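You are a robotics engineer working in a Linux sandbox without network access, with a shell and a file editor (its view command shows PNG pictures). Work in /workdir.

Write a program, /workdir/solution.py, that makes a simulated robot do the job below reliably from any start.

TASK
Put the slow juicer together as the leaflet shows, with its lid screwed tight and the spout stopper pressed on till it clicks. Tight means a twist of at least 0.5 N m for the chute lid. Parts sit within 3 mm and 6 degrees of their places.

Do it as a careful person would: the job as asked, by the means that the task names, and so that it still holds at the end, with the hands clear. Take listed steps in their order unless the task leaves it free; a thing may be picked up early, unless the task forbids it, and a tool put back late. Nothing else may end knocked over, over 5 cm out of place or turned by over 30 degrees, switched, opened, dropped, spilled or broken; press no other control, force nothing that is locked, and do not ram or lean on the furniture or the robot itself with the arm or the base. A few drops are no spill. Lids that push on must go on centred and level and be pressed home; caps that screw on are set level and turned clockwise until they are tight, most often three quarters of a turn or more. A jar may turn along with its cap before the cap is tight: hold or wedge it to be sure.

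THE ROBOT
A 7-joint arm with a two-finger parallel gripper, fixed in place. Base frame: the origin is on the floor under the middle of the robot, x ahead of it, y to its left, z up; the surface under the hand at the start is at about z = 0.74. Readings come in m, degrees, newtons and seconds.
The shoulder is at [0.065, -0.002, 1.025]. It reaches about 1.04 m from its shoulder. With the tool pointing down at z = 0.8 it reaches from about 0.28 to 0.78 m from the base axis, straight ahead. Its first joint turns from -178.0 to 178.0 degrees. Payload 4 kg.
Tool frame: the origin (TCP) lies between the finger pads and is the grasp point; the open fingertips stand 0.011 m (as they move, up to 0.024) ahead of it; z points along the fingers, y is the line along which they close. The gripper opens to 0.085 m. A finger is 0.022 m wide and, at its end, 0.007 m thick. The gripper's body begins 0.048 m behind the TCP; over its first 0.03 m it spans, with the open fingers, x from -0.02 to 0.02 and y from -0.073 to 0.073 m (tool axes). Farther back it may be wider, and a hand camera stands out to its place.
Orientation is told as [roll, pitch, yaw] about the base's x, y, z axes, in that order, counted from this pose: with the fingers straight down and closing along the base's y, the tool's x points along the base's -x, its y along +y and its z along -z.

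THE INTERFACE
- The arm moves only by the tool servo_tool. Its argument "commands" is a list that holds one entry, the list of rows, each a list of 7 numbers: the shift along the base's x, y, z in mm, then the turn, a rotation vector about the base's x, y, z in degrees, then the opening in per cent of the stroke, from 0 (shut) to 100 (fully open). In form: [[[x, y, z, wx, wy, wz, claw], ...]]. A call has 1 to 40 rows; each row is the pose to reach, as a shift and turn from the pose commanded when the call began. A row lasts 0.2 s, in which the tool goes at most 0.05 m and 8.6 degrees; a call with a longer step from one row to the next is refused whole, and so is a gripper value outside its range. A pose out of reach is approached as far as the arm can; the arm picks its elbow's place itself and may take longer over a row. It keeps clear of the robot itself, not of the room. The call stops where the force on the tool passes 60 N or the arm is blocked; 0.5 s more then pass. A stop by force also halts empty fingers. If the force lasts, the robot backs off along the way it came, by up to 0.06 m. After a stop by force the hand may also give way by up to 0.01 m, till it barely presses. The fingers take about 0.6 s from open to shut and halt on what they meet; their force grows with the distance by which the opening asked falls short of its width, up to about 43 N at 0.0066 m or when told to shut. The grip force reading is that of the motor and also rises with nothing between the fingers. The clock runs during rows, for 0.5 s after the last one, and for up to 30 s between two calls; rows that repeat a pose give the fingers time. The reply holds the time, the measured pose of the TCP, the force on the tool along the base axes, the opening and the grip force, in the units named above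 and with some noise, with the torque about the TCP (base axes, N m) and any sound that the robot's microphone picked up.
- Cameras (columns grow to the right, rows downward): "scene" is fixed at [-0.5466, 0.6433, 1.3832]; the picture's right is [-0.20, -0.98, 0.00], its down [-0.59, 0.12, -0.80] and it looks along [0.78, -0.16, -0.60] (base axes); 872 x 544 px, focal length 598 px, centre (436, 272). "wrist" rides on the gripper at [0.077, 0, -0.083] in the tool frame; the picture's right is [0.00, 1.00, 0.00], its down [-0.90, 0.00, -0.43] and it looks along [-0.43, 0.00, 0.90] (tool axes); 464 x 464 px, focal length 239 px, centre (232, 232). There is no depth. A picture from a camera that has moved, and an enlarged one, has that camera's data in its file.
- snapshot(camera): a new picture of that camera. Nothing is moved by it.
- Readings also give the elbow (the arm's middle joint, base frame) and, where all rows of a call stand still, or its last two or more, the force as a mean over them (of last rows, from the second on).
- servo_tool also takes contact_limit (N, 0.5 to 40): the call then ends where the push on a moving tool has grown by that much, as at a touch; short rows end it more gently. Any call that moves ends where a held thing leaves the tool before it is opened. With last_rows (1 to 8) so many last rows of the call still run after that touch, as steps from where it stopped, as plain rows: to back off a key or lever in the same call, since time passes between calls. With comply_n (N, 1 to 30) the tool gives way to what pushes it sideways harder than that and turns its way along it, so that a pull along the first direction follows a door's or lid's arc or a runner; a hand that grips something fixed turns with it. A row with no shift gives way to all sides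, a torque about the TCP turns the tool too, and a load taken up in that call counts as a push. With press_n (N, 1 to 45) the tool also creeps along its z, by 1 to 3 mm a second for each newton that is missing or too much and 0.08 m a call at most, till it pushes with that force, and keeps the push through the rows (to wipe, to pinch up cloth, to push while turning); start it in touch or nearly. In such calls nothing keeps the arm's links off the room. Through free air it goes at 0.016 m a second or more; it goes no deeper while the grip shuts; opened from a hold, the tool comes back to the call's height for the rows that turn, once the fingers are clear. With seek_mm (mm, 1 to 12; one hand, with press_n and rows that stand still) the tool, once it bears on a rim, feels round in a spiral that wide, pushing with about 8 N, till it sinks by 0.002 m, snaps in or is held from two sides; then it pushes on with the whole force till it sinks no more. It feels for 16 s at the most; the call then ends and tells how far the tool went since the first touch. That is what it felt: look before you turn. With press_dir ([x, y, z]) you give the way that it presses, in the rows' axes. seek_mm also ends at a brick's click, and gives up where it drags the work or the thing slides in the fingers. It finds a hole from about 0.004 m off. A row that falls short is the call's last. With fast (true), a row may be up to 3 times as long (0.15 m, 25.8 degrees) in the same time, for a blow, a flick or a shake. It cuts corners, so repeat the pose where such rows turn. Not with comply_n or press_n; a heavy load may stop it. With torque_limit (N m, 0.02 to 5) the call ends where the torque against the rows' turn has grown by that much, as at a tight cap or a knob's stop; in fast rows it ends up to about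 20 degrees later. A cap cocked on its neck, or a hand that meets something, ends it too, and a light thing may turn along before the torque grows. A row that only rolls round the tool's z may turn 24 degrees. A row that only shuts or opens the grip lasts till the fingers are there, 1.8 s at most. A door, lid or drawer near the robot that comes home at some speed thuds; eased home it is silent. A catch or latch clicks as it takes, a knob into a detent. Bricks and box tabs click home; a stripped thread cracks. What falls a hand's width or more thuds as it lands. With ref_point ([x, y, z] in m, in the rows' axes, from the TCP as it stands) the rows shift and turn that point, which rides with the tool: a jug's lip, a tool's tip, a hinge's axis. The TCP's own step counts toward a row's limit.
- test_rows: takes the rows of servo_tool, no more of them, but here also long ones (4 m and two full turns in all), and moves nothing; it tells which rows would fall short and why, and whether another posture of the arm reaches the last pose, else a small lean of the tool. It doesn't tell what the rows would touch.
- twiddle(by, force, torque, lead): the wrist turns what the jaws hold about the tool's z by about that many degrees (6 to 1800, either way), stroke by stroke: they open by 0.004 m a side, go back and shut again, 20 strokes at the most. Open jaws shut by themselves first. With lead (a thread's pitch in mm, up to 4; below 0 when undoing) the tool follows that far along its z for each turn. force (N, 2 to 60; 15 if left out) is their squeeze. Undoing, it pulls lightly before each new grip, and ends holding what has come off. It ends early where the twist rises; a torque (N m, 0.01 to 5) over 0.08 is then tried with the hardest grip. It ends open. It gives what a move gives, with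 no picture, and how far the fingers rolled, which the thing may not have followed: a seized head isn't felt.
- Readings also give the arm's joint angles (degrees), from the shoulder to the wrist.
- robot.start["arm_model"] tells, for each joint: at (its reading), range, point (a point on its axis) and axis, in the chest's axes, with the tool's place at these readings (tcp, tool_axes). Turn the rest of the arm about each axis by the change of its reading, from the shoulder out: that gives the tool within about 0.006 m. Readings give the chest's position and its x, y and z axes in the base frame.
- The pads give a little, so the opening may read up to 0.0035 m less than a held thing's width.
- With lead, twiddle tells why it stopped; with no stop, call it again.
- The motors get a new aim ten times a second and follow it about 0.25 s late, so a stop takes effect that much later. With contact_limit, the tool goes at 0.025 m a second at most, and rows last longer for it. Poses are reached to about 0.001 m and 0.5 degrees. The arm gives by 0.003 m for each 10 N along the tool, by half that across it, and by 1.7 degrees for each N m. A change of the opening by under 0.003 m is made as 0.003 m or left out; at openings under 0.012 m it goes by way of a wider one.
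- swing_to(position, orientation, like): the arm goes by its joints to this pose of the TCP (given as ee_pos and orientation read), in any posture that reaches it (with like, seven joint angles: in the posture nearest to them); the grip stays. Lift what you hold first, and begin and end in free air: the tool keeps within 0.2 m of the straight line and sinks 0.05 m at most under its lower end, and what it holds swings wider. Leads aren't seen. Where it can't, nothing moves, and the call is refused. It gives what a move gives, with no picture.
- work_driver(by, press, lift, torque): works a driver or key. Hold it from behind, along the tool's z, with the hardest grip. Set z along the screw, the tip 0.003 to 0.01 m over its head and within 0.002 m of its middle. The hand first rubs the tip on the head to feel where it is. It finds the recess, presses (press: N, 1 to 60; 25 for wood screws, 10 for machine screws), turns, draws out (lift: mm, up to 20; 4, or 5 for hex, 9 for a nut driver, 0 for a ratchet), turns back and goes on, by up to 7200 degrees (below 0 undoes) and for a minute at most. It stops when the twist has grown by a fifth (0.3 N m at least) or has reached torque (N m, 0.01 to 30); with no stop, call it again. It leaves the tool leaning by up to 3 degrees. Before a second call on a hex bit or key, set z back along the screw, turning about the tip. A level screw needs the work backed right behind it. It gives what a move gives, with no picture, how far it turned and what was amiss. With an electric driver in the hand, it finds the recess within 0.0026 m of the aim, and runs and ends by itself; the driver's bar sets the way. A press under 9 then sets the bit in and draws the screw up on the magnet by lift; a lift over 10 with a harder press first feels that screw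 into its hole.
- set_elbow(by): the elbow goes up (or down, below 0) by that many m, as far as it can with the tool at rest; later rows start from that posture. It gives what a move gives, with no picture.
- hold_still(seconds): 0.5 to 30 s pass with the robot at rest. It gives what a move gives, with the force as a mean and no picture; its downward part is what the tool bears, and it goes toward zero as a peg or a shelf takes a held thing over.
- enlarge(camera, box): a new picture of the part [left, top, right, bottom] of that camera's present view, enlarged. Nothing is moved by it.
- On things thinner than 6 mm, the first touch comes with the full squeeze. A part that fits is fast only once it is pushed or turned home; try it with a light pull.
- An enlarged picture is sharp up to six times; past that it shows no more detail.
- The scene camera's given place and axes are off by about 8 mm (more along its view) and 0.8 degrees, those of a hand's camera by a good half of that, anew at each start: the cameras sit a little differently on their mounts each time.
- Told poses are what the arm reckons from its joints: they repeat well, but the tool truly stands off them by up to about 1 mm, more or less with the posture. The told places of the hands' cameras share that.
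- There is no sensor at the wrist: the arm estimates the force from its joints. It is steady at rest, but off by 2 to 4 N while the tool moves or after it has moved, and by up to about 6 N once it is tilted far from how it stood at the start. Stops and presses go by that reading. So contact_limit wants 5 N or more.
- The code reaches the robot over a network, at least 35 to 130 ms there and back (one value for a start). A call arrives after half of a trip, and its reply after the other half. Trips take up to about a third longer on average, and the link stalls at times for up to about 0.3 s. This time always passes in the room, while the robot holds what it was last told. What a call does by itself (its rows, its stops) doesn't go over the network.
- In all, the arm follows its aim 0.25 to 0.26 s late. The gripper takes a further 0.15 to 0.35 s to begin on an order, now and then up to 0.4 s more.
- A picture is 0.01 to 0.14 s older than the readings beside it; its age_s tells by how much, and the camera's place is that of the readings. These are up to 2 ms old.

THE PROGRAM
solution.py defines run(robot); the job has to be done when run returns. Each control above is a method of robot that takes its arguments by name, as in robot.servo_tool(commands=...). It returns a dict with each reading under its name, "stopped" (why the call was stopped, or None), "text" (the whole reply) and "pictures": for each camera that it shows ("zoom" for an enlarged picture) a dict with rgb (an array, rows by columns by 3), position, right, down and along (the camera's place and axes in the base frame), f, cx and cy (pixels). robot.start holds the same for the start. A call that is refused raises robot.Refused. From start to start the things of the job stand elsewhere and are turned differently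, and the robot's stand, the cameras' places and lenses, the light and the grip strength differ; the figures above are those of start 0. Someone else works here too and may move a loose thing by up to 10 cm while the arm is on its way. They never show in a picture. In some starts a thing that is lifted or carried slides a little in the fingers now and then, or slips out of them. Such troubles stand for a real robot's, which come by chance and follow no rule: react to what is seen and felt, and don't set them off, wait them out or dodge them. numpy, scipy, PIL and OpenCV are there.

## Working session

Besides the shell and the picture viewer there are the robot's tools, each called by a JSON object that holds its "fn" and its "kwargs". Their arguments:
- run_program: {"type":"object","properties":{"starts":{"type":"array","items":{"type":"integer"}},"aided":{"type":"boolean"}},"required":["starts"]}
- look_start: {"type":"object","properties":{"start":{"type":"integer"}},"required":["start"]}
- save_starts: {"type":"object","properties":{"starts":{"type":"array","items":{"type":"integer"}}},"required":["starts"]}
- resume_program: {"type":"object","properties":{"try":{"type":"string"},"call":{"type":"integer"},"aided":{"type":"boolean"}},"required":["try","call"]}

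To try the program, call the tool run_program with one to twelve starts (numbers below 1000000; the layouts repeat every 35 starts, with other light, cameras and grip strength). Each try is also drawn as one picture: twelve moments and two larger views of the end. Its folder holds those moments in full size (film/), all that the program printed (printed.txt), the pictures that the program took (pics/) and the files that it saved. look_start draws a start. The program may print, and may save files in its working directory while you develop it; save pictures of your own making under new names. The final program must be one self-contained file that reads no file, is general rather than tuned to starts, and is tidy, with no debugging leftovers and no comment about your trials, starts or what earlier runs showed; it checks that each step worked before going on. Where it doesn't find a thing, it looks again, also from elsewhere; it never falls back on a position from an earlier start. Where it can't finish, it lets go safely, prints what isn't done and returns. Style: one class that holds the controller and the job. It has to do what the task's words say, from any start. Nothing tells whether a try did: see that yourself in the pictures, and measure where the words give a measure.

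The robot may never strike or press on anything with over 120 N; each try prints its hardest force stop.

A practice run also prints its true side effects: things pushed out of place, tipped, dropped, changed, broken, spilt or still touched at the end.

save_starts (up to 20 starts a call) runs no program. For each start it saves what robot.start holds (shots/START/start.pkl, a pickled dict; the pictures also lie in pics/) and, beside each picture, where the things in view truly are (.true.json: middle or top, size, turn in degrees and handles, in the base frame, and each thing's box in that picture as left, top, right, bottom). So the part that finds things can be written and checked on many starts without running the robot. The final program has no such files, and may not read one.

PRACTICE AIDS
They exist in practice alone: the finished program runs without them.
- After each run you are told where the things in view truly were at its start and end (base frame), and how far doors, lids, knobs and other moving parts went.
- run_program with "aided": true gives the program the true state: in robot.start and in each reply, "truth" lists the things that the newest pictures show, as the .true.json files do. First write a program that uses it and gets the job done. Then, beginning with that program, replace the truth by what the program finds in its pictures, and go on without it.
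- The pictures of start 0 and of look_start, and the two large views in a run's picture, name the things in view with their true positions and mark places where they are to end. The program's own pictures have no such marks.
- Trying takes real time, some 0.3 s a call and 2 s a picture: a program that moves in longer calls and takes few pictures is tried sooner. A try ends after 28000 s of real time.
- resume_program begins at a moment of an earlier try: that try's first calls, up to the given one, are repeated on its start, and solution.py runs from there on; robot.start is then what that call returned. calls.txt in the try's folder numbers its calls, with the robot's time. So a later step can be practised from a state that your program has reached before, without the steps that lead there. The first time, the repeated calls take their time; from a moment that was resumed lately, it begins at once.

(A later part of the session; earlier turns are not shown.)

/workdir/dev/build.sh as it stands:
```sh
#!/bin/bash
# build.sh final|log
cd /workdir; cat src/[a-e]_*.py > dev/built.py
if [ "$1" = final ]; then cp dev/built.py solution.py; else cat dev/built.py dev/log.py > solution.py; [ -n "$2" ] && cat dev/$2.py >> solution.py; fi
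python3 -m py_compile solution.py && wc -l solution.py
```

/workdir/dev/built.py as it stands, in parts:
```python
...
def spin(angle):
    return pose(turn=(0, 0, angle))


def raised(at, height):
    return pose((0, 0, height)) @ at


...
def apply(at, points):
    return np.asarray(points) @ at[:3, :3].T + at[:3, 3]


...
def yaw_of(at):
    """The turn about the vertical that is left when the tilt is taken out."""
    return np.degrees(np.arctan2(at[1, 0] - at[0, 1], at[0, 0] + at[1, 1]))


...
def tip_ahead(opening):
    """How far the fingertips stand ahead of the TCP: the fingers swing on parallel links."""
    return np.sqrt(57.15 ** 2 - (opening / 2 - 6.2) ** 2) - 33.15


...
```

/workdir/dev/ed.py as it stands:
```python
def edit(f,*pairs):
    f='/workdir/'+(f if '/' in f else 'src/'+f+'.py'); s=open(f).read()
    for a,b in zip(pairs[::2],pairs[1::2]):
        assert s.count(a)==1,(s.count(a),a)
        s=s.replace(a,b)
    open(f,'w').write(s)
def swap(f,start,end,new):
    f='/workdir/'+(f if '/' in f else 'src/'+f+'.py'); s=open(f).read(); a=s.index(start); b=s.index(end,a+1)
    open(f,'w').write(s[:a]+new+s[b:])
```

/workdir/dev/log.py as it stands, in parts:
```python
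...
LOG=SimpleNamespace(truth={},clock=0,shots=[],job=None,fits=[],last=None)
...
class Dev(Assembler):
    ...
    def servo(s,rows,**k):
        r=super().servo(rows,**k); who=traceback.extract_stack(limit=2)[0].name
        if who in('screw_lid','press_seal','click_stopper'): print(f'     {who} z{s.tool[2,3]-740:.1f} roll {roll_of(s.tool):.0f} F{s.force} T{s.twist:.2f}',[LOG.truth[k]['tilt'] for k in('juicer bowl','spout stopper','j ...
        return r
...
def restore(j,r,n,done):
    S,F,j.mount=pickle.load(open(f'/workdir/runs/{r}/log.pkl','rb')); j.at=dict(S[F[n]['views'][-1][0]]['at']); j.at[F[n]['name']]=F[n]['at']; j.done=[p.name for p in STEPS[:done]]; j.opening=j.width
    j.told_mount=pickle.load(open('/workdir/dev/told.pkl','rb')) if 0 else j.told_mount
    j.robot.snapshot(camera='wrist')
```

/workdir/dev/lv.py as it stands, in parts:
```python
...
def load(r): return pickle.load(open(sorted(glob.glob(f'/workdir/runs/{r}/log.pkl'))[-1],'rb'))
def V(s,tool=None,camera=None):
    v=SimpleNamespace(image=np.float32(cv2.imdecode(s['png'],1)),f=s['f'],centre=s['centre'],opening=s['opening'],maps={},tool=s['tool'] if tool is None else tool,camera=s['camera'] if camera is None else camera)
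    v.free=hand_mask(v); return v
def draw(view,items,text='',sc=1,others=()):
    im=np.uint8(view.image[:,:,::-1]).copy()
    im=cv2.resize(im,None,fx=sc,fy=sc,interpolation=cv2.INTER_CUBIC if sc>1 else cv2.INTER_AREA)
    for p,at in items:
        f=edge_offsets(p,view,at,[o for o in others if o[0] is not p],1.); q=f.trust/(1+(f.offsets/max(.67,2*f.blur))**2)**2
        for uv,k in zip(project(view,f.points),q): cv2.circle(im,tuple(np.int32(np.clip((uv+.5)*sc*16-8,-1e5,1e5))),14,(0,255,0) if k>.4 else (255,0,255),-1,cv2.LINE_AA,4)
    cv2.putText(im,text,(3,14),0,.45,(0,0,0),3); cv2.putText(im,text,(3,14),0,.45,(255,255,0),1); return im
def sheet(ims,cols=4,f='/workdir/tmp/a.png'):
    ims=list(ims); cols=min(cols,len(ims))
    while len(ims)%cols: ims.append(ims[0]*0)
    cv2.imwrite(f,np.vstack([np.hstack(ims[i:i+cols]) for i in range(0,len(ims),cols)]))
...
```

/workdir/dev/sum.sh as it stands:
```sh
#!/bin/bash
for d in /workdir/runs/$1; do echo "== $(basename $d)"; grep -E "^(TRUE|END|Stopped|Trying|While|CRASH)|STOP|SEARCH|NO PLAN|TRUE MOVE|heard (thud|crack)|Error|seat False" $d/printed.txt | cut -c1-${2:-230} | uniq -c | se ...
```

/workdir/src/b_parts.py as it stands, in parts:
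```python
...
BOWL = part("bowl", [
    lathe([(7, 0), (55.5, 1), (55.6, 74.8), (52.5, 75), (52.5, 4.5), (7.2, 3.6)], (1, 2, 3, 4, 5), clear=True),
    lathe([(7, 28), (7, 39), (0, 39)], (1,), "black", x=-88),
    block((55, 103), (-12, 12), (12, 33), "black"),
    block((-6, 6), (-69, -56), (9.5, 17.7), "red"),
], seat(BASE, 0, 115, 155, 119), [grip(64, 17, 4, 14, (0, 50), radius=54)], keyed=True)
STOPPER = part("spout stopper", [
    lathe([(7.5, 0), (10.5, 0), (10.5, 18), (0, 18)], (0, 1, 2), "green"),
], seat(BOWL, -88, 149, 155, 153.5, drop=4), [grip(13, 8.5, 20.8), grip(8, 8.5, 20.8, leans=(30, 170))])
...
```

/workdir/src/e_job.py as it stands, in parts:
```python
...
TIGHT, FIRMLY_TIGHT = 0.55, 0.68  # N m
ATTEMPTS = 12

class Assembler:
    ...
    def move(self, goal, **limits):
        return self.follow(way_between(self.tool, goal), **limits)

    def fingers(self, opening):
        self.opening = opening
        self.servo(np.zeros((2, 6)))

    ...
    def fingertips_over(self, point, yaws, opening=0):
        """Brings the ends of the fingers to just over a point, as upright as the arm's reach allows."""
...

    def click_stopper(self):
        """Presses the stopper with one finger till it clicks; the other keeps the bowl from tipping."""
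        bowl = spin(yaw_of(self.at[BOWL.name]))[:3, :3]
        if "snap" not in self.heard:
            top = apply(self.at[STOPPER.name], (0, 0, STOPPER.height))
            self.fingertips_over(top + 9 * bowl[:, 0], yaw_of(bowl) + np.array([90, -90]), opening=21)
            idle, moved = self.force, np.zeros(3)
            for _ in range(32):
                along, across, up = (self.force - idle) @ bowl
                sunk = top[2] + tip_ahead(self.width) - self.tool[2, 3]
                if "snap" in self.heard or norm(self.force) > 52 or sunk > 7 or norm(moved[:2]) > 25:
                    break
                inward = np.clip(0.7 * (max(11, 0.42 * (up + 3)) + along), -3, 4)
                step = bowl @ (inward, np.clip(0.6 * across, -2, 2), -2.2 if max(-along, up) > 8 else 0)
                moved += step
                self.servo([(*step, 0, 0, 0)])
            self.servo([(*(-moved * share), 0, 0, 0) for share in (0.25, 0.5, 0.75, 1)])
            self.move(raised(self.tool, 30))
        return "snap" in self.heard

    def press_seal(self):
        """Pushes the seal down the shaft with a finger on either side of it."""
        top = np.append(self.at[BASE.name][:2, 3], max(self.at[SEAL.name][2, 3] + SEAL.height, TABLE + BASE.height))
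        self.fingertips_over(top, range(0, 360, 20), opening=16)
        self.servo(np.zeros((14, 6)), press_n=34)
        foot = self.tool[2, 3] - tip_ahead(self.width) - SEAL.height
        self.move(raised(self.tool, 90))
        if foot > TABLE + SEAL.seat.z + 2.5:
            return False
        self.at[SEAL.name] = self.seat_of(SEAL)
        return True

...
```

```bash
cd /workdir && sed -i 's/|STOP|/| STOP |/' dev/sum.sh; for k in 0 2 3 6 9; do echo "== $k"; awk '/click_stopper/{a[n++]=$0;next} {if(n){print n, a[n-3];print "  " a[n-2]; n=0} if(/seated spout/||/snap/)print}' runs/026_start$k/printed.txt | head -12 | cut -c1-110; done; cat dev/mech.py | head -60; for r in 015_start0 016_start0 017_start2 018_start0 019_start2 021_start0; do echo $r; grep -B2 -m1 snap runs/$r/printed.txt | cut -c1-160; done; grep -B1 snap runs/014_*/printed.txt | cut -c1-200
```

```text
== 0
  seated spout stopper True [-0.2 -0.2  1. ] t0.4 {'proud': 4.5, 'tilt': 12}
21      click_stopper z191.4 roll 41 F[-17.7 -10.1  47.3] T0.15 [0, 3, 0]
       click_stopper z191.6 roll 41 F[-19.1  -9.5  51.4] T0.19 [0, 3, 0]
  seated spout stopper True [-0.9 -0.4  0.9] t0.3 {'proud': 4.5, 'tilt': 12}
21      click_stopper z191.3 roll 41 F[-15.6  -8.6  45.1] T0.21 [0, 4, 0]
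       click_stopper z191.2 roll 41 F[-18.9 -11.7  49.1] T0.18 [0, 4, 0]
  seated spout stopper True [-1.5 -0.5  1.1] t0.3 {'proud': 4.5, 'tilt': 12}
21      click_stopper z191.3 roll 41 F[-17.1  -7.2  47.2] T0.19 [0, 3, 0]
       click_stopper z191.2 roll 41 F[-19.2 -10.3  51.9] T0.18 [0, 4, 0]
  seated spout stopper True [-1.2 -0.1  1.1] t0.2 {'proud': 4.5, 'tilt': 12}
21      click_stopper z191.5 roll 41 F[-16.9  -8.6  47.8] T0.13 [0, 3, 0]
       click_stopper z191.3 roll 40 F[-17.2 -10.   51.2] T0.13 [0, 3, 0]
== 2
  seated spout stopper True [-0.2  0.1  0.8] t0.4 {'proud': 4.5, 'tilt': 12}
11      click_stopper z195.6 roll -18 F[-7.9  7.5  6.7] T-0.06 [2, 6, 0]
       click_stopper z193.7 roll -18 F[-7.7  8.1  7.7] T-0.08 [1, 1, 0]
  seated spout stopper True [1.  2.  0.2] t0.4 {'proud': 4.5, 'tilt': 12}
21      click_stopper z191.2 roll -18 F[-10.4   8.4  31. ] T0.04 [0, 1, 0]
       click_stopper z191.2 roll -18 F[-10.9   9.5  34.5] T0.01 [0, 1, 0]
  seated spout stopper True [1.1 2.2 1.1] t0.4 {'proud': 4.5, 'tilt': 12}
20      click_stopper z191.4 roll -18 F[-9.1 10.1 33.4] T0.09 [0, 1, 0]
       click_stopper z191.4 roll -18 F[-11.3  10.5  36.2] T0.08 [0, 1, 0]
  seated spout stopper True [0.7 1.9 0.3] t0.4 {'proud': 4.5, 'tilt': 12}
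19      click_stopper z191.8 roll -18 F[-8.6  8.1 25.9] T0.03 [0, 0, 0]
       click_stopper z191.7 roll -18 F[-9.8  7.6 28.6] T0.02 [0, 0, 0]
== 3
  seated spout stopper True [-0.3 -0.3  1.3] t0.2 {'proud': 4.5, 'tilt': 12}
20      click_stopper z192.5 roll 58 F[12.4  7.1 29.2] T0.04 [0, 0, 0]
       click_stopper z192.4 roll 58 F[13.3  7.  31.4] T0.05 [0, 0, 0]
  seated spout stopper True [ 1.3 -0.5  0.5] t0.2 {'proud': 4.5, 'tilt': 12}
22      click_stopper z192.1 roll 58 F[11.6  5.8 35.5] T0.12 [0, 0, 0]
       click_stopper z192.1 roll 58 F[14.   7.4 38.8] T0.09 [0, 0, 0]
  seated spout stopper True [ 1.4 -0.4  1.2] t0.3 {'proud': 4.5, 'tilt': 12}
22      click_stopper z192.0 roll 59 F[11.3  4.1 37.1] T0.01 [0, 0, 0]
       click_stopper z192.1 roll 58 F[16.5 10.5 38.5] T-0.05 [0, 1, 0]
  seated spout stopper True [ 0.3 -1.8  1.2] t0.2 {'proud': 4.5, 'tilt': 12}
22      click_stopper z192.4 roll 58 F[12.   4.2 34.3] T0.01 [0, 0, 0]
       click_stopper z192.4 roll 58 F[14.3  9.6 35.6] T-0.07 [0, 0, 0]
== 6
  seated spout stopper True [-0.4 -3.3  0.7] t0.7 {'proud': 4.5, 'tilt': 12}
17      click_stopper z191.9 roll 88 F[12.   0.7 26.4] T0.09 [0, 1, 0]
       click_stopper z191.9 roll 88 F[13.6 -0.3 29.8] T0.12 [0, 1, 0]
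  seated spout stopper True [-0.3 -0.1  0.9] t0.4 {'proud': 4.5, 'tilt': 12}
18      click_stopper z191.9 roll 88 F[13.2 -0.5 30.7] T-0.03 [0, 0, 0]
       click_stopper z191.8 roll 88 F[16.  1. 34.] T-0.09 [0, 0, 0]
  seated spout stopper True [0.6 1.7 0.8] t0.4 {'proud': 4.5, 'tilt': 12}
18      click_stopper z191.6 roll 88 F[12.8  0.8 31.9] T-0.02 [0, 0, 0]
       click_stopper z191.6 roll 88 F[17.  -0.8 34. ] T0.02 [0, 0, 0]
  seated spout stopper True [1.6 1.2 1.2] t0.4 {'proud': 4.5, 'tilt': 12}
19      click_stopper z191.4 roll 88 F[14.8 -0.4 33.7] T-0.10 [0, 0, 0]
       click_stopper z191.4 roll 88 F[15.7  0.1 37. ] T-0.11 [0, 0, 0]
== 9
  seated spout stopper True [-0.8 -0.8  0.2] t0.2 {'proud': 4.5, 'tilt': 12}
21      click_stopper z190.3 roll -87 F[ 7.1 13.  31.3] T0.45 [0, 0, 0]
       click_stopper z190.2 roll -87 F[ 5.5 12.  33.9] T0.41 [0, 0, 0]
  seated spout stopper True [-0.9  1.8  0.5] t0.2 {'proud': 4.5, 'tilt': 12}
17      click_stopper z192.4 roll -86 F[ 3.   7.5 16.7] T0.23 [0, 0, 0]
       click_stopper z192.4 roll -86 F[ 5.6 11.4 18.4] T0.24 [0, 0, 0]
  seated spout stopper True [ 1.1  3.3 -0.2] t0.2 {'proud': 4.5, 'tilt': 12}
21      click_stopper z190.4 roll -87 F[ 4.6 10.8 32.8] T0.24 [0, 0, 0]
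       click_stopper z190.4 roll -87 F[ 7.6 16.  33.6] T0.27 [0, 0, 0]
  seated spout stopper True [-0.6  2.6 -0.5] t0.1 {'proud': 4.5, 'tilt': 12}
13      click_stopper z189.7 roll -87 F[ 6.3 11.3 16.3] T0.10 [0, 5, 0]
       click_stopper z189.0 roll -87 F[ 4.6  6.7 18.9] T0.15 [0, 6, 0]
from arm0 import *
cs=pickle.load(open('/workdir/tmp/c15.pkl','rb'))
Z=.7434; B=cs['juicer base']; BY=166.7
def bp(x,y,z): return np.r_[B,.74]+Rz(BY)@np.array([x,y,z])*1e-3
def pct(w): return float(np.clip(w/85.3*100,0,100))
def grip(a,w):
    a.claw=pct(w); a.servo([[0,0,0,0,0,0,a.claw]]*2)
def tell(a,n,goal=None):
    t=a.truth[n]; print('  TRUTH',n,t['centre'],t['yaw'],t['tilt'],t['foot_top_z'],'goal',goal)
def look(a,tag,c,rad=.07):
    a.snap(tag,c,rad); a.snap(tag+' scene',c,rad+.03,'scene')
def pick(a,n,yaw,h,w0,w1,off=(0,0,0),top=1.0):
    p=np.r_[cs[n],Z+h*1e-3]+off
    a.move([*p[:2],max(a.p[2],.95)],yaw,claw=pct(w0)); a.move(p+[0,0,.05]); a.move(p,contact_limit=8); a.log(n+' at'); a.snap(n+' at',p,.07)
    grip(a,w1); a.log(n+' gripped'); a.move(p+[0,0,.03],step=.01); a.move([*p[:2],top]); a.log(n+' lifted'); look(a,n+' held',a.p-off-[0,0,.02]); tell(a,n)
def put(a,n,foot,yaw,h,w0,off=(0,0,0),over=.03,below=.002,top=1.0,release=True,lim=8):
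    p=foot+[0,0,h*1e-3]+off
    a.move([*p[:2],a.p[2]],yaw); a.move(p+[0,0,over],step=.02); a.move(p+[0,0,over]); a.log(n+' over'); look(a,n+' over',a.p-off-[0,0,.03],.08)
    a.move(p-[0,0,below],step=.003,contact_limit=lim); a.log(n+' down'); print('   short by',(a.p-p)*1e3); look(a,n+' down',a.p-off-[0,0,.02])
    if release: let(a,n,foot,w0,top)
def let(a,n,foot,w0,top=1.0):
    grip(a,w0); a.log(n+' open'); a.move(a.p+[0,0,.04],step=.01); a.move([*a.p[:2],top]); look(a,n+' done',foot+[0,0,.04],.09); tell(a,n,foot)
SCENE=pickle.load(open('/workdir/shots/15/start.pkl','rb'))['pictures']['scene']
def brief(a,tag,*names):
    r=a.last; Q=Rz(-BY)
    print(tag,(Q@(a.p-np.r_[B,.74])*1e3).round(1),r['orientation'],'F',(Q@a.F).round(1),'T',r['ft_torque'],'w',r['grip_width'],r['grasp_force'],r.get('heard',''),*[f"| {n.split()[-1]} {(Q@(np.array(a.truth[n]['centre'])-np.r_[B,.74])*1e3).round(0)} y{a.truth[n]['yaw']} t{a.truth[n]['tilt']}" for n in names])
def push(a,names,n=20,dz=-3,fmax=40):
    for i in range(n):
        r=a.servo([[0,0,dz/2,0,0,0,a.claw],[0,0,dz,0,0,0,a.claw]]); brief(a,'d%d'%i,*names)
        if a.F[2]>fmax: break
015_start0
  File "solution.py", line 5, in run
    s.read(robot.snapshot(camera='scene')); s.snap('a')
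016_start0
017_start2
018_start0
019_start2
. [-87.3  -1.1  75.3] F [ 1.5 -8.2 25. ]  bowl 1 stopper [0.889, 0.907] 1
. [-87.8  -1.3  74.7] F [ 0.5 -7.8 25.2]  bowl 2 stopper [0.888, 0.907] 2
. [-88.1  -1.7  73.3] F [ 1.5 -7.  27.1] snap bowl 3 stopper [0.887, 0.905] 2
021_start0
. [-88.4   0.4  77.4] [0.3 0.4 0.2] F [-11.3  -1.3  20.8] 0.0  bowl 0 st 0.89 1
. [-88.2   0.4  77.2] [0.3 0.6 0.4] F [-14.8  -1.8  24.6] 0.0  bowl 0 st 0.889 1
. [-88.3   0.2  76.3] [0.4 0.5 0.4] F [-17.3  -2.5  28.8] 0.0 snap bowl 0 st 0.888 1
runs/014_start1/printed.txt-   short -0.7 [-0.2  0.5  1.9]
runs/014_start1/printed.txt:   push 5 snap -19.36436370084339 19.4 [ 0.4  1.3 -1.9]
--
runs/014_start11/printed.txt-   short -0.2 [ 2.4 -1.5  4.3]
runs/014_start11/printed.txt:   push 11 snap -18.148889554411777 20.2 [-1.9 -1.2 -3.2]
--
runs/014_start16/printed.txt-   w 20.8 20.8 F 36 in hand [-0.4 -1.1  0.8] tilt 0 q [-40.  78.  58. -20.] [-29.  77.  70. -45.]
runs/014_start16/printed.txt:   heard snap 131.1
--
runs/014_start3/printed.txt-   short -1.1 [1.4 1.4 3.9]
runs/014_start3/printed.txt:   push 13 snap -22.126585395134097 22.1 [-2.3 -4.6 -1.8]
--
runs/014_start6/printed.txt-   short -0.8 [3.1 1.4 4.4]
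runs/014_start6/printed.txt:   push 7 snap -16.188440203706804 14.6 [-2.1 -0.1 -3. ]
--
runs/014_start9/printed.txt-   short -0.6 [0.2 0.4 3.9]
runs/014_start9/printed.txt:   push 10 snap -19.56892049980249 15.4 [-0.3 -4.5 -0.7]
```

```bash
cd /workdir && grep -n -i -A16 "def click\|def stopper\|'push'" dev/aided.py | cut -c1-260 | head -50; for r in 016_start0 017_start2 018_start0 019_start2; do echo $r; ls runs/$r | tr '\n' ' '; cut -c1-130 runs/$r/printed.txt | head -24; done; grep "push" runs/014_start[02]/printed.txt | cut -c1-160
```

```text
016_start0
calls.txt film film.png pics printed.txt shots.pkl solution.py s [-87.4  -0.2  63. ] F [-1.7  0.   7.1]  bowl tilt 1 stopper [0.89, 0.908] 0
up [-87.3  -0.7 105. ] F [-1.   0.8 -0.7]  bowl tilt 0 stopper [0.89, 0.908] 0
at [-80.5  -0.7  78.1] F [0.3 0.1 4. ]  bowl tilt 0 stopper [0.89, 0.908] 0
. [-79.6  -0.   78.3] F [-1.4 -0.3  4.5]  bowl tilt 0 stopper [0.89, 0.908] 0
. [-77.1  -0.4  78.2] F [-1.8 -0.3  6.1]  bowl tilt 0 stopper [0.89, 0.908] 1
. [-76.1  -0.2  78.3] F [-4.1  0.3  4.8]  bowl tilt 0 stopper [0.89, 0.908] 0
. [-74.3  -0.3  78.4] F [-5.1 -0.3  5. ]  bowl tilt 0 stopper [0.89, 0.908] 0
. [-74.2  -0.2  78.4] F [-7.9 -1.1  5.3]  bowl tilt 0 stopper [0.89, 0.908] 0
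. [-74.1  -0.2  78.4] F [-10.3  -2.2   7.6]  bowl tilt 0 stopper [0.89, 0.908] 0
. [-74.2  -0.2  78.3] F [-10.9  -2.9  10.9]  bowl tilt 0 stopper [0.89, 0.908] 0
. [-74.   -0.   78.2] F [-13.2  -4.2  12.9]  bowl tilt 0 stopper [0.89, 0.908] 1
. [-74.   -0.   78.2] F [-14.9  -4.5  16.4]  bowl tilt 0 stopper [0.89, 0.908] 1
. [-74.    0.1  78.1] F [-16.   -6.2  18.6]  bowl tilt 0 stopper [0.89, 0.908] 1
. [-73.9   0.1  78. ] F [-17.3  -6.   20.6]  bowl tilt 0 stopper [0.89, 0.908] 1
. [-73.7   0.1  77.9] F [-18.7  -6.   24. ]  bowl tilt 0 stopper [0.89, 0.908] 2
. [-73.6   0.3  77.8] F [-19.7  -7.6  25.8]  bowl tilt 0 stopper [0.889, 0.909] 3
. [-73.2   0.4  77.4] F [-21.1  -7.4  28.9]  bowl tilt 0 stopper [0.888, 0.909] 5
. [-72.6   0.5  77.4] F [-21.7  -7.   30.6]  bowl tilt 0 stopper [0.888, 0.909] 7
. [-71.4   1.1  77.2] F [-22.2  -7.3  32.1]  bowl tilt 0 stopper [0.888, 0.909] 7
. [-71.2   1.2  77. ] F [-23.   -8.4  34.3]  bowl tilt 0 stopper [0.888, 0.909] 7
. [-71.    1.2  77. ] F [-24.4  -8.3  37.7]  bowl tilt 0 stopper [0.888, 0.909] 7
e [-71.    1.2  77. ] F [-24.4  -8.3  37.7]  bowl tilt 0 stopper [0.888, 0.909] 8
e [-80.4   0.3 115.9] F [0.1 1.1 0.1]  bowl tilt 0 stopper [0.889, 0.907] 0
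017_start2
calls.txt film film.png pics printed.txt shots.pkl solution.py s [-87.5   1.   65.3] F [ 2.1 -2.6  1.3]  bowl tilt 0 stopper [0.893, 0.912] 0
up [-87.5   0.7 110.1] F [ 0.6 -0.4 -0.7]  bowl tilt 0 stopper [0.89, 0.908] 0
at [-80.4   2.   77.6] F [-0.2  0.5  0. ]  bowl tilt 0 stopper [0.89, 0.908] 0
. [-78.4   2.5  77.8] F [-0.5  0.8  0.2]  bowl tilt 0 stopper [0.89, 0.908] 0
. [-76.1   2.2  78.8] F [-0.3 -0.9  0. ]  bowl tilt 0 stopper [0.89, 0.908] 0
. [-75.    2.1  78.1] F [-0.6 -0.9  0. ]  bowl tilt 0 stopper [0.89, 0.908] 0
. [-74.1   1.4  78.2] F [-3.8 -0.5  0.8]  bowl tilt 0 stopper [0.89, 0.908] 0
. [-73.3   1.3  79.2] F [-6.2 -0.2  1.1]  bowl tilt 1 stopper [0.892, 0.91] 1
. [-73.4   1.4  78.9] F [-7.3 -0.   2.6]  bowl tilt 1 stopper [0.891, 0.91] 1
. [-73.3   1.2  78.3] F [-7.4 -0.4  3.9]  bowl tilt 0 stopper [0.891, 0.909] 0
. [-73.7   1.5  77.6] F [-9.3 -0.8  4.9]  bowl tilt 0 stopper [0.891, 0.909] 0
. [-73.6   1.2  77.2] F [-10.5   0.3   5.8]  bowl tilt 0 stopper [0.89, 0.908] 0
. [-73.3   1.3  77.1] F [-10.1  -0.1   7.7]  bowl tilt 0 stopper [0.89, 0.908] 0
. [-73.2   1.4  77. ] F [-10.7  -1.3   9.6]  bowl tilt 0 stopper [0.89, 0.908] 0
. [-73.    1.4  77. ] F [-11.6  -2.   11.1]  bowl tilt 0 stopper [0.89, 0.908] 0
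. [-73.    1.4  76.9] F [-11.4  -2.8  13.7]  bowl tilt 0 stopper [0.89, 0.908] 0
. [-72.8   1.4  76.9] F [-12.7  -1.5  14.7]  bowl tilt 0 stopper [0.89, 0.908] 1
. [-72.7   1.5  76.8] F [-13.4  -2.5  17.3]  bowl tilt 0 stopper [0.89, 0.908] 1
. [-72.4   1.5  76.6] F [-14.4  -3.1  18.5]  bowl tilt 0 stopper [0.89, 0.908] 1
. [-72.3   1.5  76.5] F [-15.7  -2.   20.6]  bowl tilt 0 stopper [0.89, 0.908] 1
. [-72.2   1.4  76.5] F [-15.6  -2.4  21.9]  bowl tilt 0 stopper [0.89, 0.908] 1
. [-72.1   1.5  76.4] F [-16.7  -3.1  23.3]  bowl tilt 0 stopper [0.89, 0.908] 2
e [-72.1   1.5  76.4] F [-16.7  -3.1  23.3]  bowl tilt 0 stopper [0.89, 0.908] 2
e [-79.4   1.7 115.7] F [ 0.4 -0.6 -0.3]  bowl tilt 0 stopper [0.89, 0.908] 0
018_start0
calls.txt film film.png pics printed.txt solution.py at [-86.6  -0.   79.9] F [-0.4  1.2  0.9]  bowl 0 stopper [0.89, 0.908] 0
. [-86.1  -0.3  78.5] F [-0.3  1.3  1.1]  bowl 0 stopper [0.89, 0.908] 0
. [-86.3  -0.1  77.1] F [-0.7  1.3  2.8]  bowl 0 stopper [0.89, 0.908] 0
. [-86.3  -0.1  77.1] F [-0.9  0.8  5.6]  bowl 0 stopper [0.89, 0.908] 0
. [-86.3   0.1  77. ] F [-1.4  0.1  9. ]  bowl 0 stopper [0.89, 0.908] 0
. [-86.3   0.2  76.9] F [-1.6 -0.4 10.7]  bowl 0 stopper [0.89, 0.908] 0
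. [-86.4   0.3  76.8] F [-2.6 -1.1 14.1]  bowl 0 stopper [0.89, 0.908] 1
. [-86.5   0.4  76.7] F [-2.9 -1.9 15.9]  bowl 0 stopper [0.89, 0.908] 1
. [-86.7   0.4  76.3] F [-3.9 -2.5 18.9]  bowl 1 stopper [0.889, 0.908] 1
. [-86.8   0.3  76. ] F [-5.1 -2.5 20.9]  bowl 1 stopper [0.889, 0.908] 1
. [-87.2   0.5  75.5] F [-5.8 -3.1 23.6]  bowl 2 stopper [0.888, 0.907] 1
. [-87.8   0.7  74.7] F [-6.3 -3.5 25. ]  bowl 3 stopper [0.888, 0.906] 1
. [-88.4   0.8  73.5] F [-7.3 -2.7 25.3]  bowl 4 stopper [0.887, 0.905] 1
. [-88.8   2.9  70.5] F [-7.9 -0.5 24. ]  bowl 9 stopper [0.883, 0.902] 1
. [-89.    3.1  70.2] F [-8.1 -0.6 25.2]  bowl 9 stopper [0.883, 0.902] 2
. [-89.1   3.2  69.8] F [-8.2 -0.7 26.6]  bowl 10 stopper [0.883, 0.901] 2
. [-89.2   3.6  69.4] F [-10.3  -1.1  29.8]  bowl 10 stopper [0.882, 0.901] 3
. [-89.4   3.7  68.9] F [-10.7  -1.5  32.3]  bowl 11 stopper [0.882, 0.901] 3
. [-89.6   4.   68.5] F [-10.9  -2.3  33.9]  bowl 11 stopper [0.881, 0.901] 3
. [-89.9   4.3  68.1] F [-11.6  -2.6  35.3]  bowl 12 stopper [0.881, 0.9] 4
. [-90.1   4.6  67.6] F [-13.3  -2.9  38.7]  bowl 13 stopper [0.88, 0.9] 4
. [-90.5   4.6  67.1] F [-12.6  -1.6  39.7]  bowl 13 stopper [0.88, 0.899] 5
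. [-90.7   5.   66.7] F [-13.6  -1.8  41.6]  bowl 14 stopper [0.879, 0.899] 5
   off by 25.05474007049324 [74.2, 28.4, -7.1, 86.0, 3.9, 65.8, -55.0]
019_start2
calls.txt film film.png pics printed.txt solution.py at [-86.1  -1.6  80.7] F [-0.9 -0.4 -0.1]  bowl 0 stopper [0.89, 0.908] 0
. [-86.4  -1.4  79. ] F [-0.4 -1.2 -0.3]  bowl 0 stopper [0.89, 0.908] 0
. [-86.4  -1.5  77.3] F [-0.5 -1.3 -0.6]  bowl 0 stopper [0.89, 0.908] 0
. [-86.1  -1.7  76.5] F [-0.8 -0.9  2.2]  bowl 0 stopper [0.89, 0.908] 0
. [-86.2  -1.5  76.4] F [-0.5 -1.4  4.4]  bowl 0 stopper [0.89, 0.908] 0
. [-86.3  -1.4  76.4] F [-0.1 -2.4  7. ]  bowl 0 stopper [0.89, 0.908] 0
. [-86.3  -1.4  76.3] F [ 0.2 -2.8  8.4]  bowl 0 stopper [0.89, 0.908] 0
. [-86.3  -1.4  76.3] F [ 0.5 -3.7 10.8]  bowl 0 stopper [0.89, 0.908] 0
. [-86.4  -1.4  76.2] F [ 1.  -4.5 13.5]  bowl 0 stopper [0.89, 0.908] 0
. [-86.4  -1.4  76.1] F [ 1.1 -4.9 14.8]  bowl 0 stopper [0.89, 0.908] 1
. [-86.5  -1.4  76. ] F [ 1.4 -5.7 17.4]  bowl 0 stopper [0.89, 0.908] 1
. [-87.   -1.1  76. ] F [ 1.6 -6.2 18.7]  bowl 0 stopper [0.89, 0.908] 1
. [-87.1  -1.1  75.9] F [ 1.8 -7.  21.2]  bowl 1 stopper [0.889, 0.908] 1
. [-87.2  -1.1  75.7] F [ 2.  -7.4 22.6]  bowl 1 stopper [0.889, 0.908] 1
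. [-87.3  -1.1  75.3] F [ 1.5 -8.2 25. ]  bowl 1 stopper [0.889, 0.907] 1
. [-87.8  -1.3  74.7] F [ 0.5 -7.8 25.2]  bowl 2 stopper [0.888, 0.907] 2
. [-88.1  -1.7  73.3] F [ 1.5 -7.  27.1] snap bowl 3 stopper [0.887, 0.905] 2
   off by 21.170025980144803 [61.9, 48.9, -2.7, 45.7, 2.2, 85.3, 66.0]
e [-86.5  -1.3 112.2] F [0.3 0.  0.1]  bowl 0 stopper [0.889, 0.907] 0
runs/014_start0/printed.txt:   push 19 None -36.909767604991316 45.1 [  6.1   6.5 -10.7]
runs/014_start0/printed.txt:pusher 298.4 lean 5 costs 0.0 0.2 rolls -4 -26
runs/014_start2/printed.txt:   push 24 None -28.225406214993914 29.0 [  3.   -8.7 -13.2]
runs/014_start2/printed.txt:pusher 328.3 lean 10 costs 0.0 0.0 rolls 5 -4
```

```bash
cd /workdir && grep -n -i -B8 -A6 "push" dev/aided.py | cut -c1-240 | head -60; tail -22 runs/019_start2/solution.py | cut -c1-240; grep -m1 -B3 -A30 "SPOUT" runs/023_start2/printed.txt | grep click_ | cut -c1-100; ls tmp/*.png | tr '\n' ' '
```

```text
1-import pickle
2-for f in ('a_geom','b_parts','c_arm'): exec(open(f'/workdir/src/{f}.py').read())
3-np.set_printoptions(precision=1,suppress=True,linewidth=200)
4:TN={'base':'juicer base','bowl':'juicer bowl','auger':'pressing auger','hopper':'feed hopper','pusher':'fruit pusher'}
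5-class Job:
6-    def __init__(s,robot):
7-        s.robot=robot; s.truth={}; s.shots=[]; s.read(robot.start); s.opening=STROKE; s.at={}; s.held=None; s.load=None
8-        p=robot.start['pictures']['wrist']; C=np.eye(4); C[:3,:3]=np.stack([p['right'],p['down'],p['along']],1); C[:3,3]=np.array(p['position'])*1e3
9-        s.mount=inv(s.tool)@C; s.f=p['f']
10-    def read(s,r):
--
106-            return False if t<8 else None
107-        if abs(err).max()>1.6 and t<3 : put=pose(-err)@put; s.move(pose(-err)@over)
108-        s.move(raised(put,-3 if p.seat.drop<10 else 0),contact_limit=8 if p is not SEAL else 30); print('   short %.1f'%(s.tool[2,3]-put[2,3]),s.force)
109-        if p is STOPPER:
110-            inw=base[:3,0]; aim=s.tool.copy(); t0=s.tool.copy(); 
111-            for i in range(25):
112-                r=s.read(s.robot.servo_tool(commands=[[[*(inw[:2]*1.5),-1.5,0,0,0,0]]]))
113-                if r.get('heard') or s.force[2]>45: break
114:            print('   push',i,r.get('heard'),s.force@inw,s.force[2],(s.tool-t0)[:3,3])
115-            s.read(s.robot.servo_tool(commands=[[[*(-inw[:2]*1.5*i),1.2*i,0,0,0,0]]]))
116-        s.fingers(g.release); s.load=s.held=None
117-        if p is SEAL:
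118-            s.move(raised(s.tool,22)); s.fingers(16); T=spin(yaw_of(s.tool@DOWN))@DOWN; T[:3,3]=apply(base,(0,0,185)); s.move(T); s.follow([s.tool]*12,press_n=32); print('   pressed',s.tool[2,3]-740,s.force)
119-        if p is LID:
120-            T=spin(heading(base[:3,3]-SHOULDER)+180+115)@DOWN; T[:3,3]=apply(base,(0,0,250)); s.move(T); s.fingers(0); t0=s.last['ft_torque'][2]; y0=roll_of(s.tool)
import sys; sys.path.insert(0,'/workdir/dev')
from aided import *
def run(robot):
    s=Job.__new__(Job); s.robot=robot; s.truth={}; s.shots=[]; s.read(robot.start); s.opening=0; s.held=None
    s.read(robot.snapshot(camera='scene')); s.snap('a')
    B=s.true(BOWL)[0]; c=s.true(STOPPER)[0][:3,3]
    def log(t):
        print(t,apply(inv(B),s.tool[:3,3]),'F',s.force@B[:3,:3],s.last.get('heard',''),'bowl',s.truth['juicer bowl']['tilt'],'stopper',s.truth['spout stopper']['foot_top_z'],s.truth['spout stopper']['tilt'])
    T=min((B@pose((0,0,52+24+4),(0,0,a))@DOWN for a in (0,180)),key=lambda T:abs(roll_of(T))); T[:2,3]=c[:2]
    s.move(raised(T,60)); s.move(T); s.move(T); log('at')
    def step(dx,dz): return s.read(robot.servo_tool(commands=[[[*(B[:2,0]*dx),-dz,0,0,0,0]]]))
    for i in range(22):
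        r=step(0,1.7); log('.')
        if r.get('heard') or s.force[2]>45: break
    s.move(raised(s.tool,60)); log('e')
     click_stopper z191.9 roll 68 F[-0.2 -0.4  0.5] T-0.04
     click_stopper z191.8 roll 68 F[ 0.5 -0.3  1.9] T-0.09
     click_stopper z190.9 roll 68 F[-0.8  0.4  5. ] T-0.09
     click_stopper z191.4 roll 68 F[-1.7  1.   7. ] T-0.07
     click_stopper z190.8 roll 68 F[-4.4  3.4  8.9] T-0.12
     click_stopper z190.7 roll 68 F[-5.5  4.3 11.4] T-0.12
     click_stopper z190.6 roll 68 F[-6.   5.8 13.6] T-0.04
     click_stopper z190.3 roll 68 F[-6.9  6.  16.1] T-0.05
     click_stopper z190.0 roll 69 F[-7.7  7.8 18.7] T0.02
     click_stopper z189.1 roll 69 F[-8.3  8.9 20. ] T0.05
     click_stopper z188.2 roll 69 F[-9.1 10.4 21. ] T0.04
     click_stopper z192.2 roll 68 F[0.  0.6 0.3] T0.03
     click_stopper z191.6 roll 68 F[-0.2  1.1  2.9] T-0.04
     click_stopper z191.2 roll 68 F[-1.   1.1  5.5] T-0.09
tmp/a.png tmp/b.png tmp/m0.png tmp/m1.png tmp/m2.png tmp/w.png 
```

```bash
cd /workdir && cut -c1-170 runs/025_start2/printed.txt | head -30; cut -c1-170 runs/024_start2/printed.txt | head -5; grep -n "inspect spout\|inspect bowl" runs/026_start2/printed.txt | head -5; python3 dev/lv.py 026_start2 48 && python3 - <<'E'
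import sys; sys.path.insert(0,'/workdir/dev')
from lv import *
S,F,m=load('026_start2')
ims=[]
for f in F:
    if f['who']=='inspect' and f['name']=='bowl': ims=[draw(V(S[n]),[],sc=1.4) for n,t,c in f['views']]
ims+=[draw(V(S[n]),[],sc=1.4) for n,t,c in F[48]['views']]
sheet(ims,2)
E
```

```text
idle [ 0.3 -0.5 -0.6] [-88.1   0.2  52.3]
[-90.9   0.5  52.3] [ 0.3 -0.   0. ] [-0.2  0.6  0.3] [ 0.   0.  -2.2] [0, 0, 0] [-88.5   0.4  43.3]
[-90.9   0.6  52.1] [ 0.4 -0.  -0. ] [-0.2  0.1  3.2] [-0.1  0.3 -4.4] [0, 0, 0] [-88.5   0.4  43.3]
[-89.7   0.9  52.3] [ 0.4  0.3 -0. ] [-3.3  0.3  5.7] [ 3.2  0.4 -6.6] [0, 0, 0] [-87.7  -0.2  43.3]
[-89.4   1.2  52. ] [0.4 0.5 0. ] [-5.2 -0.2  7.7] [ 5.8  0.6 -8.8] [0, 0, 0] [-87.    0.5  43.3]
[-89.3   1.1  52. ] [ 0.5  0.7 -0. ] [-7.3  0.8 10.1] [  8.1   0.4 -11. ] [0, 1, 0] [-87.    0.5  43.3]
[-89.1   1.   51.7] [0.6 0.9 0. ] [-9.   0.  12.5] [ 10.3   0.9 -13.2] [0, 1, 0] [-87.    0.5  43.3]
[-88.8   1.   51.7] [ 0.8  1.2 -0. ] [-11.2   0.2  16.4] [ 12.7   0.9 -15.4] [0, 1, 0] [-87.    0.5  43.3]
[-88.5   1.   51.6] [0.8 1.5 0. ] [-13.3  -0.9  19.1] [ 15.7   1.  -17.6] [0, 2, 0] [-87.    0.5  43.3]
   TRUE MOVE spout stopper [-4.  6. -9.] 11 4.0
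[-79.8   1.9  45.1] [0.7 0.7 0. ] [-8.7  0.2 12.2] [ 18.8   0.5 -19.8] [13, 11, 0] [-94.2   1.4  34.3]
   TRUE MOVE spout stopper [ 1. -5.  9.] 0 2.0
TRUE cup 0.5/0/0 cup 2.1/0/0 siev 1.4/0/0 bowl 2.7/0/0 stop 1.3/1/0 seal 368.6/-116/0 cage 398.1/-116/0 bask 152.3/-116/0 auge 395.1/-128/0 lid 257.8/-176/0 hopp 519.9/-2
END 263.4 0 1



                                                                                                                                                                          
air 0.0
air -4 -0.09; air -4 -0.05; air -4 -0.04; air -4 0.04; air 4 0.03; air 4 -0.02; air 4 -0.11; air 4 -0.02; 
shut 0.08 36.0
a 79 lid -51 bowl -49 base -48 T 0.20 z 251.2 Fz 8 w 47.6
a 43 lid -87 bowl -49 base -48 T 0.12 z 249.9 Fz 8 w 47.6
53:    #34 c111 inspect bowl q0.02 s1.0 e[ 8.4 12.8  3.7] t9/0 y1
54:    #35 c111 inspect bowl q0.49 s1.0 e[ 1.1 -1.5  0.9] t0/0 y-0
55:    #36 c115 inspect bowl q0.50 s1.0 e[ 1.6 -1.5  0.8] t0/0 y0
64:    #42 c139 inspect bowl q0.52 s1.0 e[ 0.6 -1.2 -0.3] t0/0 y-0
75:    #48 c163 inspect spout stopper q0.76 s1.0 e[ 0.9  0.1 -0.2] t0/0
```

View /workdir/tmp/a.png

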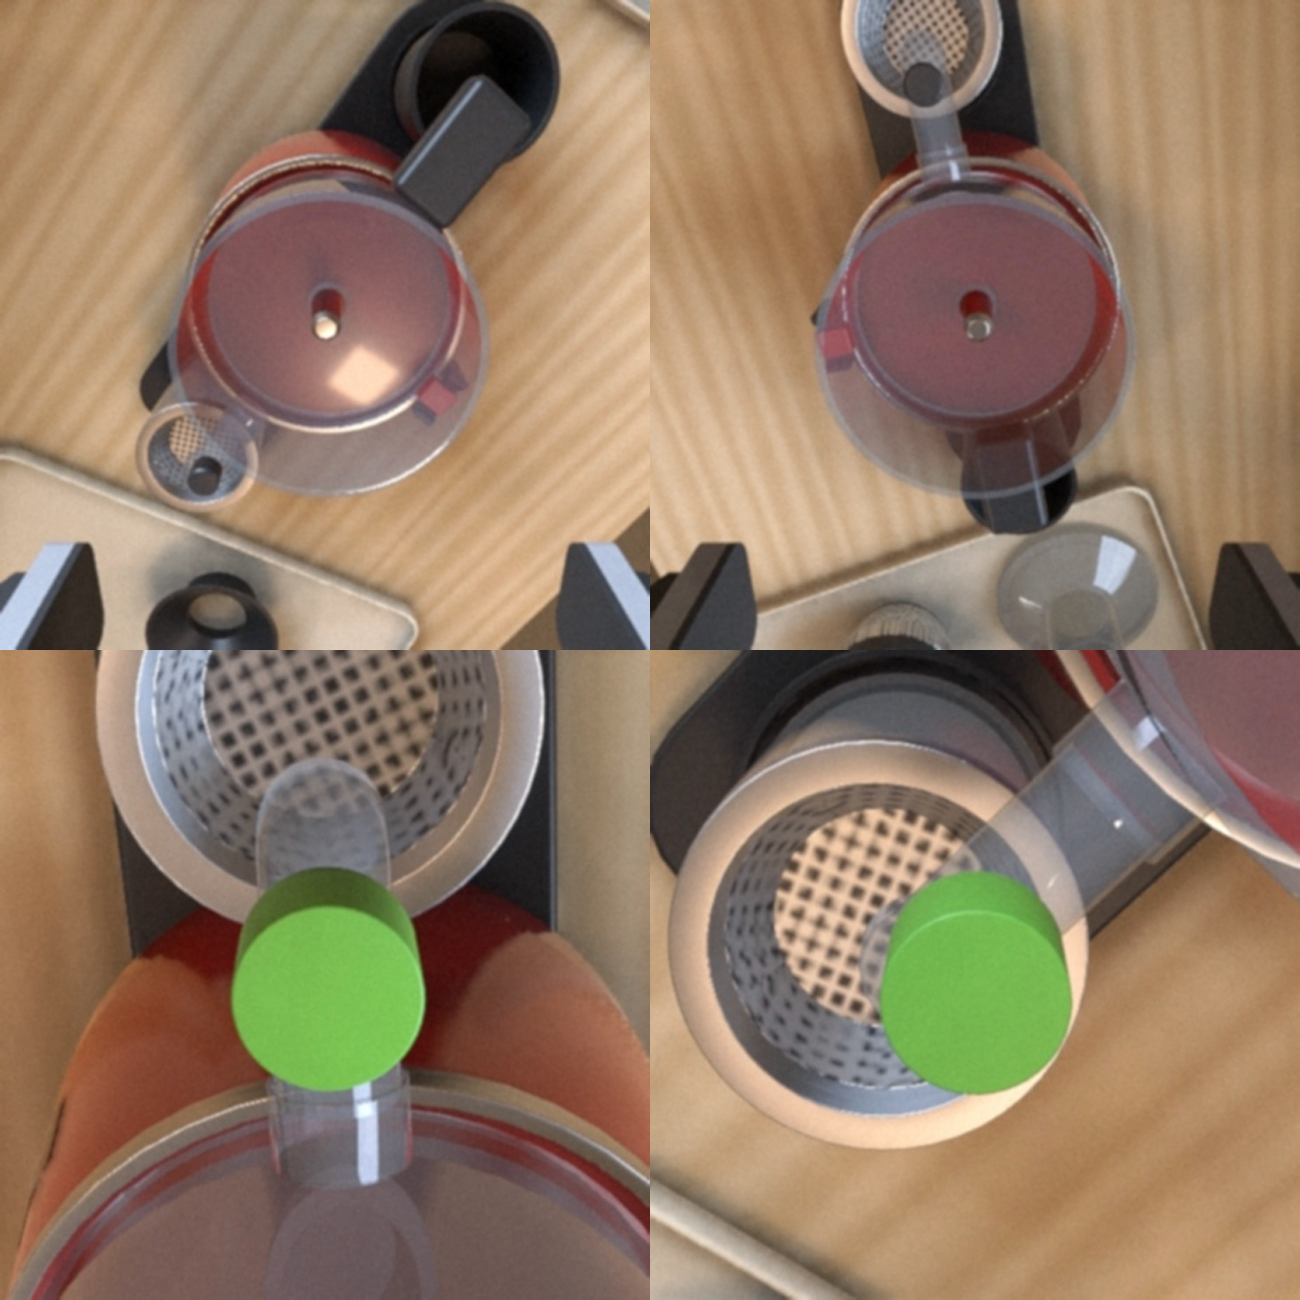

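```bash
cd /workdir && PYTHONPATH=dev python3 - <<'E'
from ed import *
swap('e_job','    def click_stopper','    def press_seal','''    def click_stopper(self):
        """Presses the stopper till it clicks. A straight push would tip the bowl; a slanted one braces it."""
        bowl = spin(yaw_of(self.at[BOWL.name]))[:3, :3]
        if "snap" not in self.heard:
            top = apply(self.at[STOPPER.name], (0, 0, STOPPER.height))
            self.fingertips_over(top, yaw_of(bowl) + np.array([0, 180]))
            idle, moved = self.force, np.zeros(3)
            for _ in range(30):
                force, tips = (self.force - idle) @ bowl, apply(self.tool, (0, 0, tip_ahead(0)))
                if "snap" in self.heard or norm(self.force) > 52 or tips[2] < top[2] - 6 or norm(tips - top) > 15:
                    break
                aside = np.clip(0.6 * (SLANT * (force[2] + 3) + force[:2]), -3, 3) * (force[2] > 2)
                step = bowl @ (*aside, -2.4)
                moved += step
                self.servo([(*step, 0, 0, 0)])
            self.servo([(*(-moved * share), 0, 0, 0) for share in (0.25, 0.5, 0.75, 1)])
            self.move(raised(self.tool, 30))
        return "snap" in self.heard

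''')
edit('e_job','ATTEMPTS = 12','SLANT = np.array([0.22, 0.36])    # of the push on the stopper, along the bowl\'s x and y\nATTEMPTS = 12')
edit('dev/log.py',"        if who in('screw_lid','press_seal','click_stopper')","""        if who=='click_stopper': B=s.at['bowl']; print('     click',apply(inv(B)@s.tool,(0,0,tip_ahead(0))),'F',s.force@B[:3,:3],[LOG.truth[k]['tilt'] for k in('juicer bowl','spout stopper','juicer base') if k in LOG.truth])
        if who in('screw_lid','press_seal')""")
E
cat > dev/x3.py <<'E'
_run=run
def job(j):
    restore(j,'026_start2',48,4); j.current='bowl'
    print(j.click_stopper())
def run(robot): _run(robot,job)
E
dev/build.sh log x3
```

```text
1268 solution.py
```

{"fn": "resume_program", "kwargs": {"try": "026_start2", "call": 163, "aided": true}}

```text
start 2: the program ran to its end; ended at 247 s after 16 calls; force stops 0; side effects: none; picture: runs/027_start2/film.png
truly, at the start (base frame, m): juicer base middle [0.401, 0.494, 0.817], turned -48.0 degrees; juice cup middle [0.041, 0.715, 0.786], turned -36.0 degrees; pulp cup middle [-0.018, 0.638, 0.786], turned -36.0 degrees; foam sieve middle [0.111, 0.536, 0.756], turned -36.0 degrees; juicer bowl middle [0.166, 0.752, 0.781], turned -36.0 degrees; shaft seal middle [0.045, 0.585, 0.75], turned -36.0 degrees; wiper cage middle [0.645, 0.183, 0.773], turned -37.0 degrees; strainer basket middle [0.497, 0.219, 0.777], turned -37.0 degrees; pressing auger middle [0.513, 0.116, 0.774], turned -37.0 degrees; feed hopper middle [0.162, 0.618, 0.764], turned -36.0 degrees; fruit pusher middle [0.592, 0.079, 0.792], turned -37.0 degrees; spout stopper middle [0.073, 0.636, 0.753], turned -36.0 degrees; chute lid middle [0.588, 0.32, 0.784], turned -37.0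 degrees
truly, at the end (base frame, m): juicer base middle [0.401, 0.494, 0.817], turned -48.0 degrees; juice cup middle [0.329, 0.576, 0.792], turned -24.0 degrees; pulp cup middle [0.474, 0.416, 0.792], turned -34.0 degrees; foam sieve middle [0.329, 0.575, 0.831], turned -25.0 degrees; juicer bowl middle [0.396, 0.493, 0.893], turned -47.0 degrees; shaft seal middle [0.045, 0.585, 0.75], turned -36.0 degrees; wiper cage middle [0.645, 0.183, 0.773], turned -37.0 degrees; strainer basket middle [0.497, 0.219, 0.777], turned -37.0 degrees; pressing auger middle [0.513, 0.116, 0.774], turned -37.0 degrees; feed hopper middle [0.162, 0.618, 0.764], turned -36.0 degrees; fruit pusher middle [0.592, 0.079, 0.792], turned -37.0 degrees; spout stopper middle [0.342, 0.562, 0.899], turned -42.0 degrees; chute lid middle [0.588, 0.32, 0.784], turned -37.0 degrees; juicer bowl tray middle [0.114, 0.68, 0.748], turned -36.0 degrees; juicer leaflet middle [0.635, 0.725, 0.873], turned -57.0 degrees
```

```bash
cd /workdir && grep -v "^ *$" runs/027_start2/printed.txt | cut -c1-120
```

```text
     click [-88.2   0.7  53.1] F [-0.4 -1.2  0.7] [0, 0, 0]
     click [-88.3   0.9  52.6] F [-0.7 -1.2  3.2] [0, 0, 0]
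     click [-89.5   1.6  51.5] F [-1.8 -1.4  5.3] [2, 0, 0]
     click [-91.1   2.5  50. ] F [-2.5 -1.4  6.7] [5, 1, 0]
   TRUE MOVE spout stopper [ 0.  3. -5.] 6 2.0
     click [-91.2   4.8  46.7] F [-1.3 -1.3  5.1] [11, 6, 0]
     click [-92.7   6.3  45. ] F [-2.3 -0.9  6.1] [14, 9, 0]
   TRUE MOVE spout stopper [ 0. -6.  9.] 0 -1.0
     click [-88.8   0.9  54.8] F [ 0.3  0.  -1.3] [0, 0, 0]
False
TRUE cup 1.3/0/0 cup 1.2/0/0 siev 1.0/0/0 bowl 2.8/0/0 stop 0.9/1/0 seal 368.6/-116/0 cage 398.2/-116/0 bask 292.1/-116/
END 246.5 0 1
```

```bash
cd /workdir && cat > dev/x3.py <<'E'
_run=run
def job(j):
    restore(j,'026_start2',48,4); j.current='bowl'; self=j
    bowl = spin(yaw_of(self.at[BOWL.name]))[:3, :3]
    top = apply(self.at[STOPPER.name], (0, 0, 0))
    self.fingertips_over(top, yaw_of(bowl) + np.array([90, -90]),opening=33)
    idle, moved = self.force, np.zeros(3)
    self.fingers(0)
    def click_stopper():
        nonlocal moved
        for _ in range(24):
            force, tips = (self.force - idle) @ bowl, apply(self.tool, (0, 0, tip_ahead(21)))
            if "snap" in self.heard or norm(self.force) > 54 or tips[2] < top[2] - 6: break
            aside = np.clip(0.7 * (np.array([.8,0]) * (force[2] + 3) + force[:2]), -3, 4)
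            step = bowl @ (*aside, -2.2)
            moved += step
            self.servo([(*step, 0, 0, 0)]); print('        ',j.width,LOG.truth['spout stopper']['foot_top_z'],LOG.truth['juicer base']['centre'])
    click_stopper()
    self.servo([(*(-moved * share), 0, 0, 0) for share in (0.25, 0.5, 0.75, .9)])
    self.fingers(33); self.move(raised(self.tool, 40))
def run(robot): _run(robot,job)
E
dev/build.sh log x3
```

```text
1284 solution.py
```

{"fn": "resume_program", "kwargs": {"try": "026_start2", "call": 163, "aided": true}}

```text
start 2: the program ran to its end; ended at 250 s after 24 calls; force stops 0; side effects: juicer stopper is still touched; picture: runs/028_start2/film.png
truly, at the start (base frame, m): juicer base middle [0.401, 0.494, 0.817], turned -48.0 degrees; juice cup middle [0.041, 0.715, 0.786], turned -36.0 degrees; pulp cup middle [-0.018, 0.638, 0.786], turned -36.0 degrees; foam sieve middle [0.111, 0.536, 0.756], turned -36.0 degrees; juicer bowl middle [0.166, 0.752, 0.781], turned -36.0 degrees; shaft seal middle [0.045, 0.585, 0.75], turned -36.0 degrees; wiper cage middle [0.645, 0.183, 0.773], turned -37.0 degrees; strainer basket middle [0.497, 0.219, 0.777], turned -37.0 degrees; pressing auger middle [0.513, 0.116, 0.774], turned -37.0 degrees; feed hopper middle [0.162, 0.618, 0.764], turned -36.0 degrees; fruit pusher middle [0.592, 0.079, 0.792], turned -37.0 degrees; spout stopper middle [0.073, 0.636, 0.753], turned -36.0 degrees; chute lid middle [0.588, 0.32, 0.784], turned -37.0 degrees
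truly, at the end (base frame, m): juicer base middle [0.401, 0.494, 0.817], turned -48.0 degrees; juice cup middle [0.329, 0.575, 0.792], turned -24.0 degrees; pulp cup middle [0.474, 0.416, 0.792], turned -34.0 degrees; foam sieve middle [0.329, 0.575, 0.831], turned -25.0 degrees; juicer bowl middle [0.397, 0.49, 0.893], turned -48.0 degrees; shaft seal middle [0.045, 0.585, 0.75], turned -36.0 degrees; wiper cage middle [0.645, 0.183, 0.773], turned -37.0 degrees; strainer basket middle [0.497, 0.219, 0.777], turned -37.0 degrees; pressing auger middle [0.513, 0.116, 0.774], turned -37.0 degrees; feed hopper middle [0.162, 0.618, 0.764], turned -36.0 degrees; fruit pusher middle [0.592, 0.079, 0.792], turned -37.0 degrees; spout stopper middle [0.345, 0.56, 0.899], turned -41.0 degrees; chute lid middle [0.588, 0.32, 0.784], turned -37.0 degrees; juicer bowl tray middle [0.114, 0.68, 0.748], turned -36.0 degrees; juicer leaflet middle [0.635, 0.725, 0.873], turned -57.0 degrees
```

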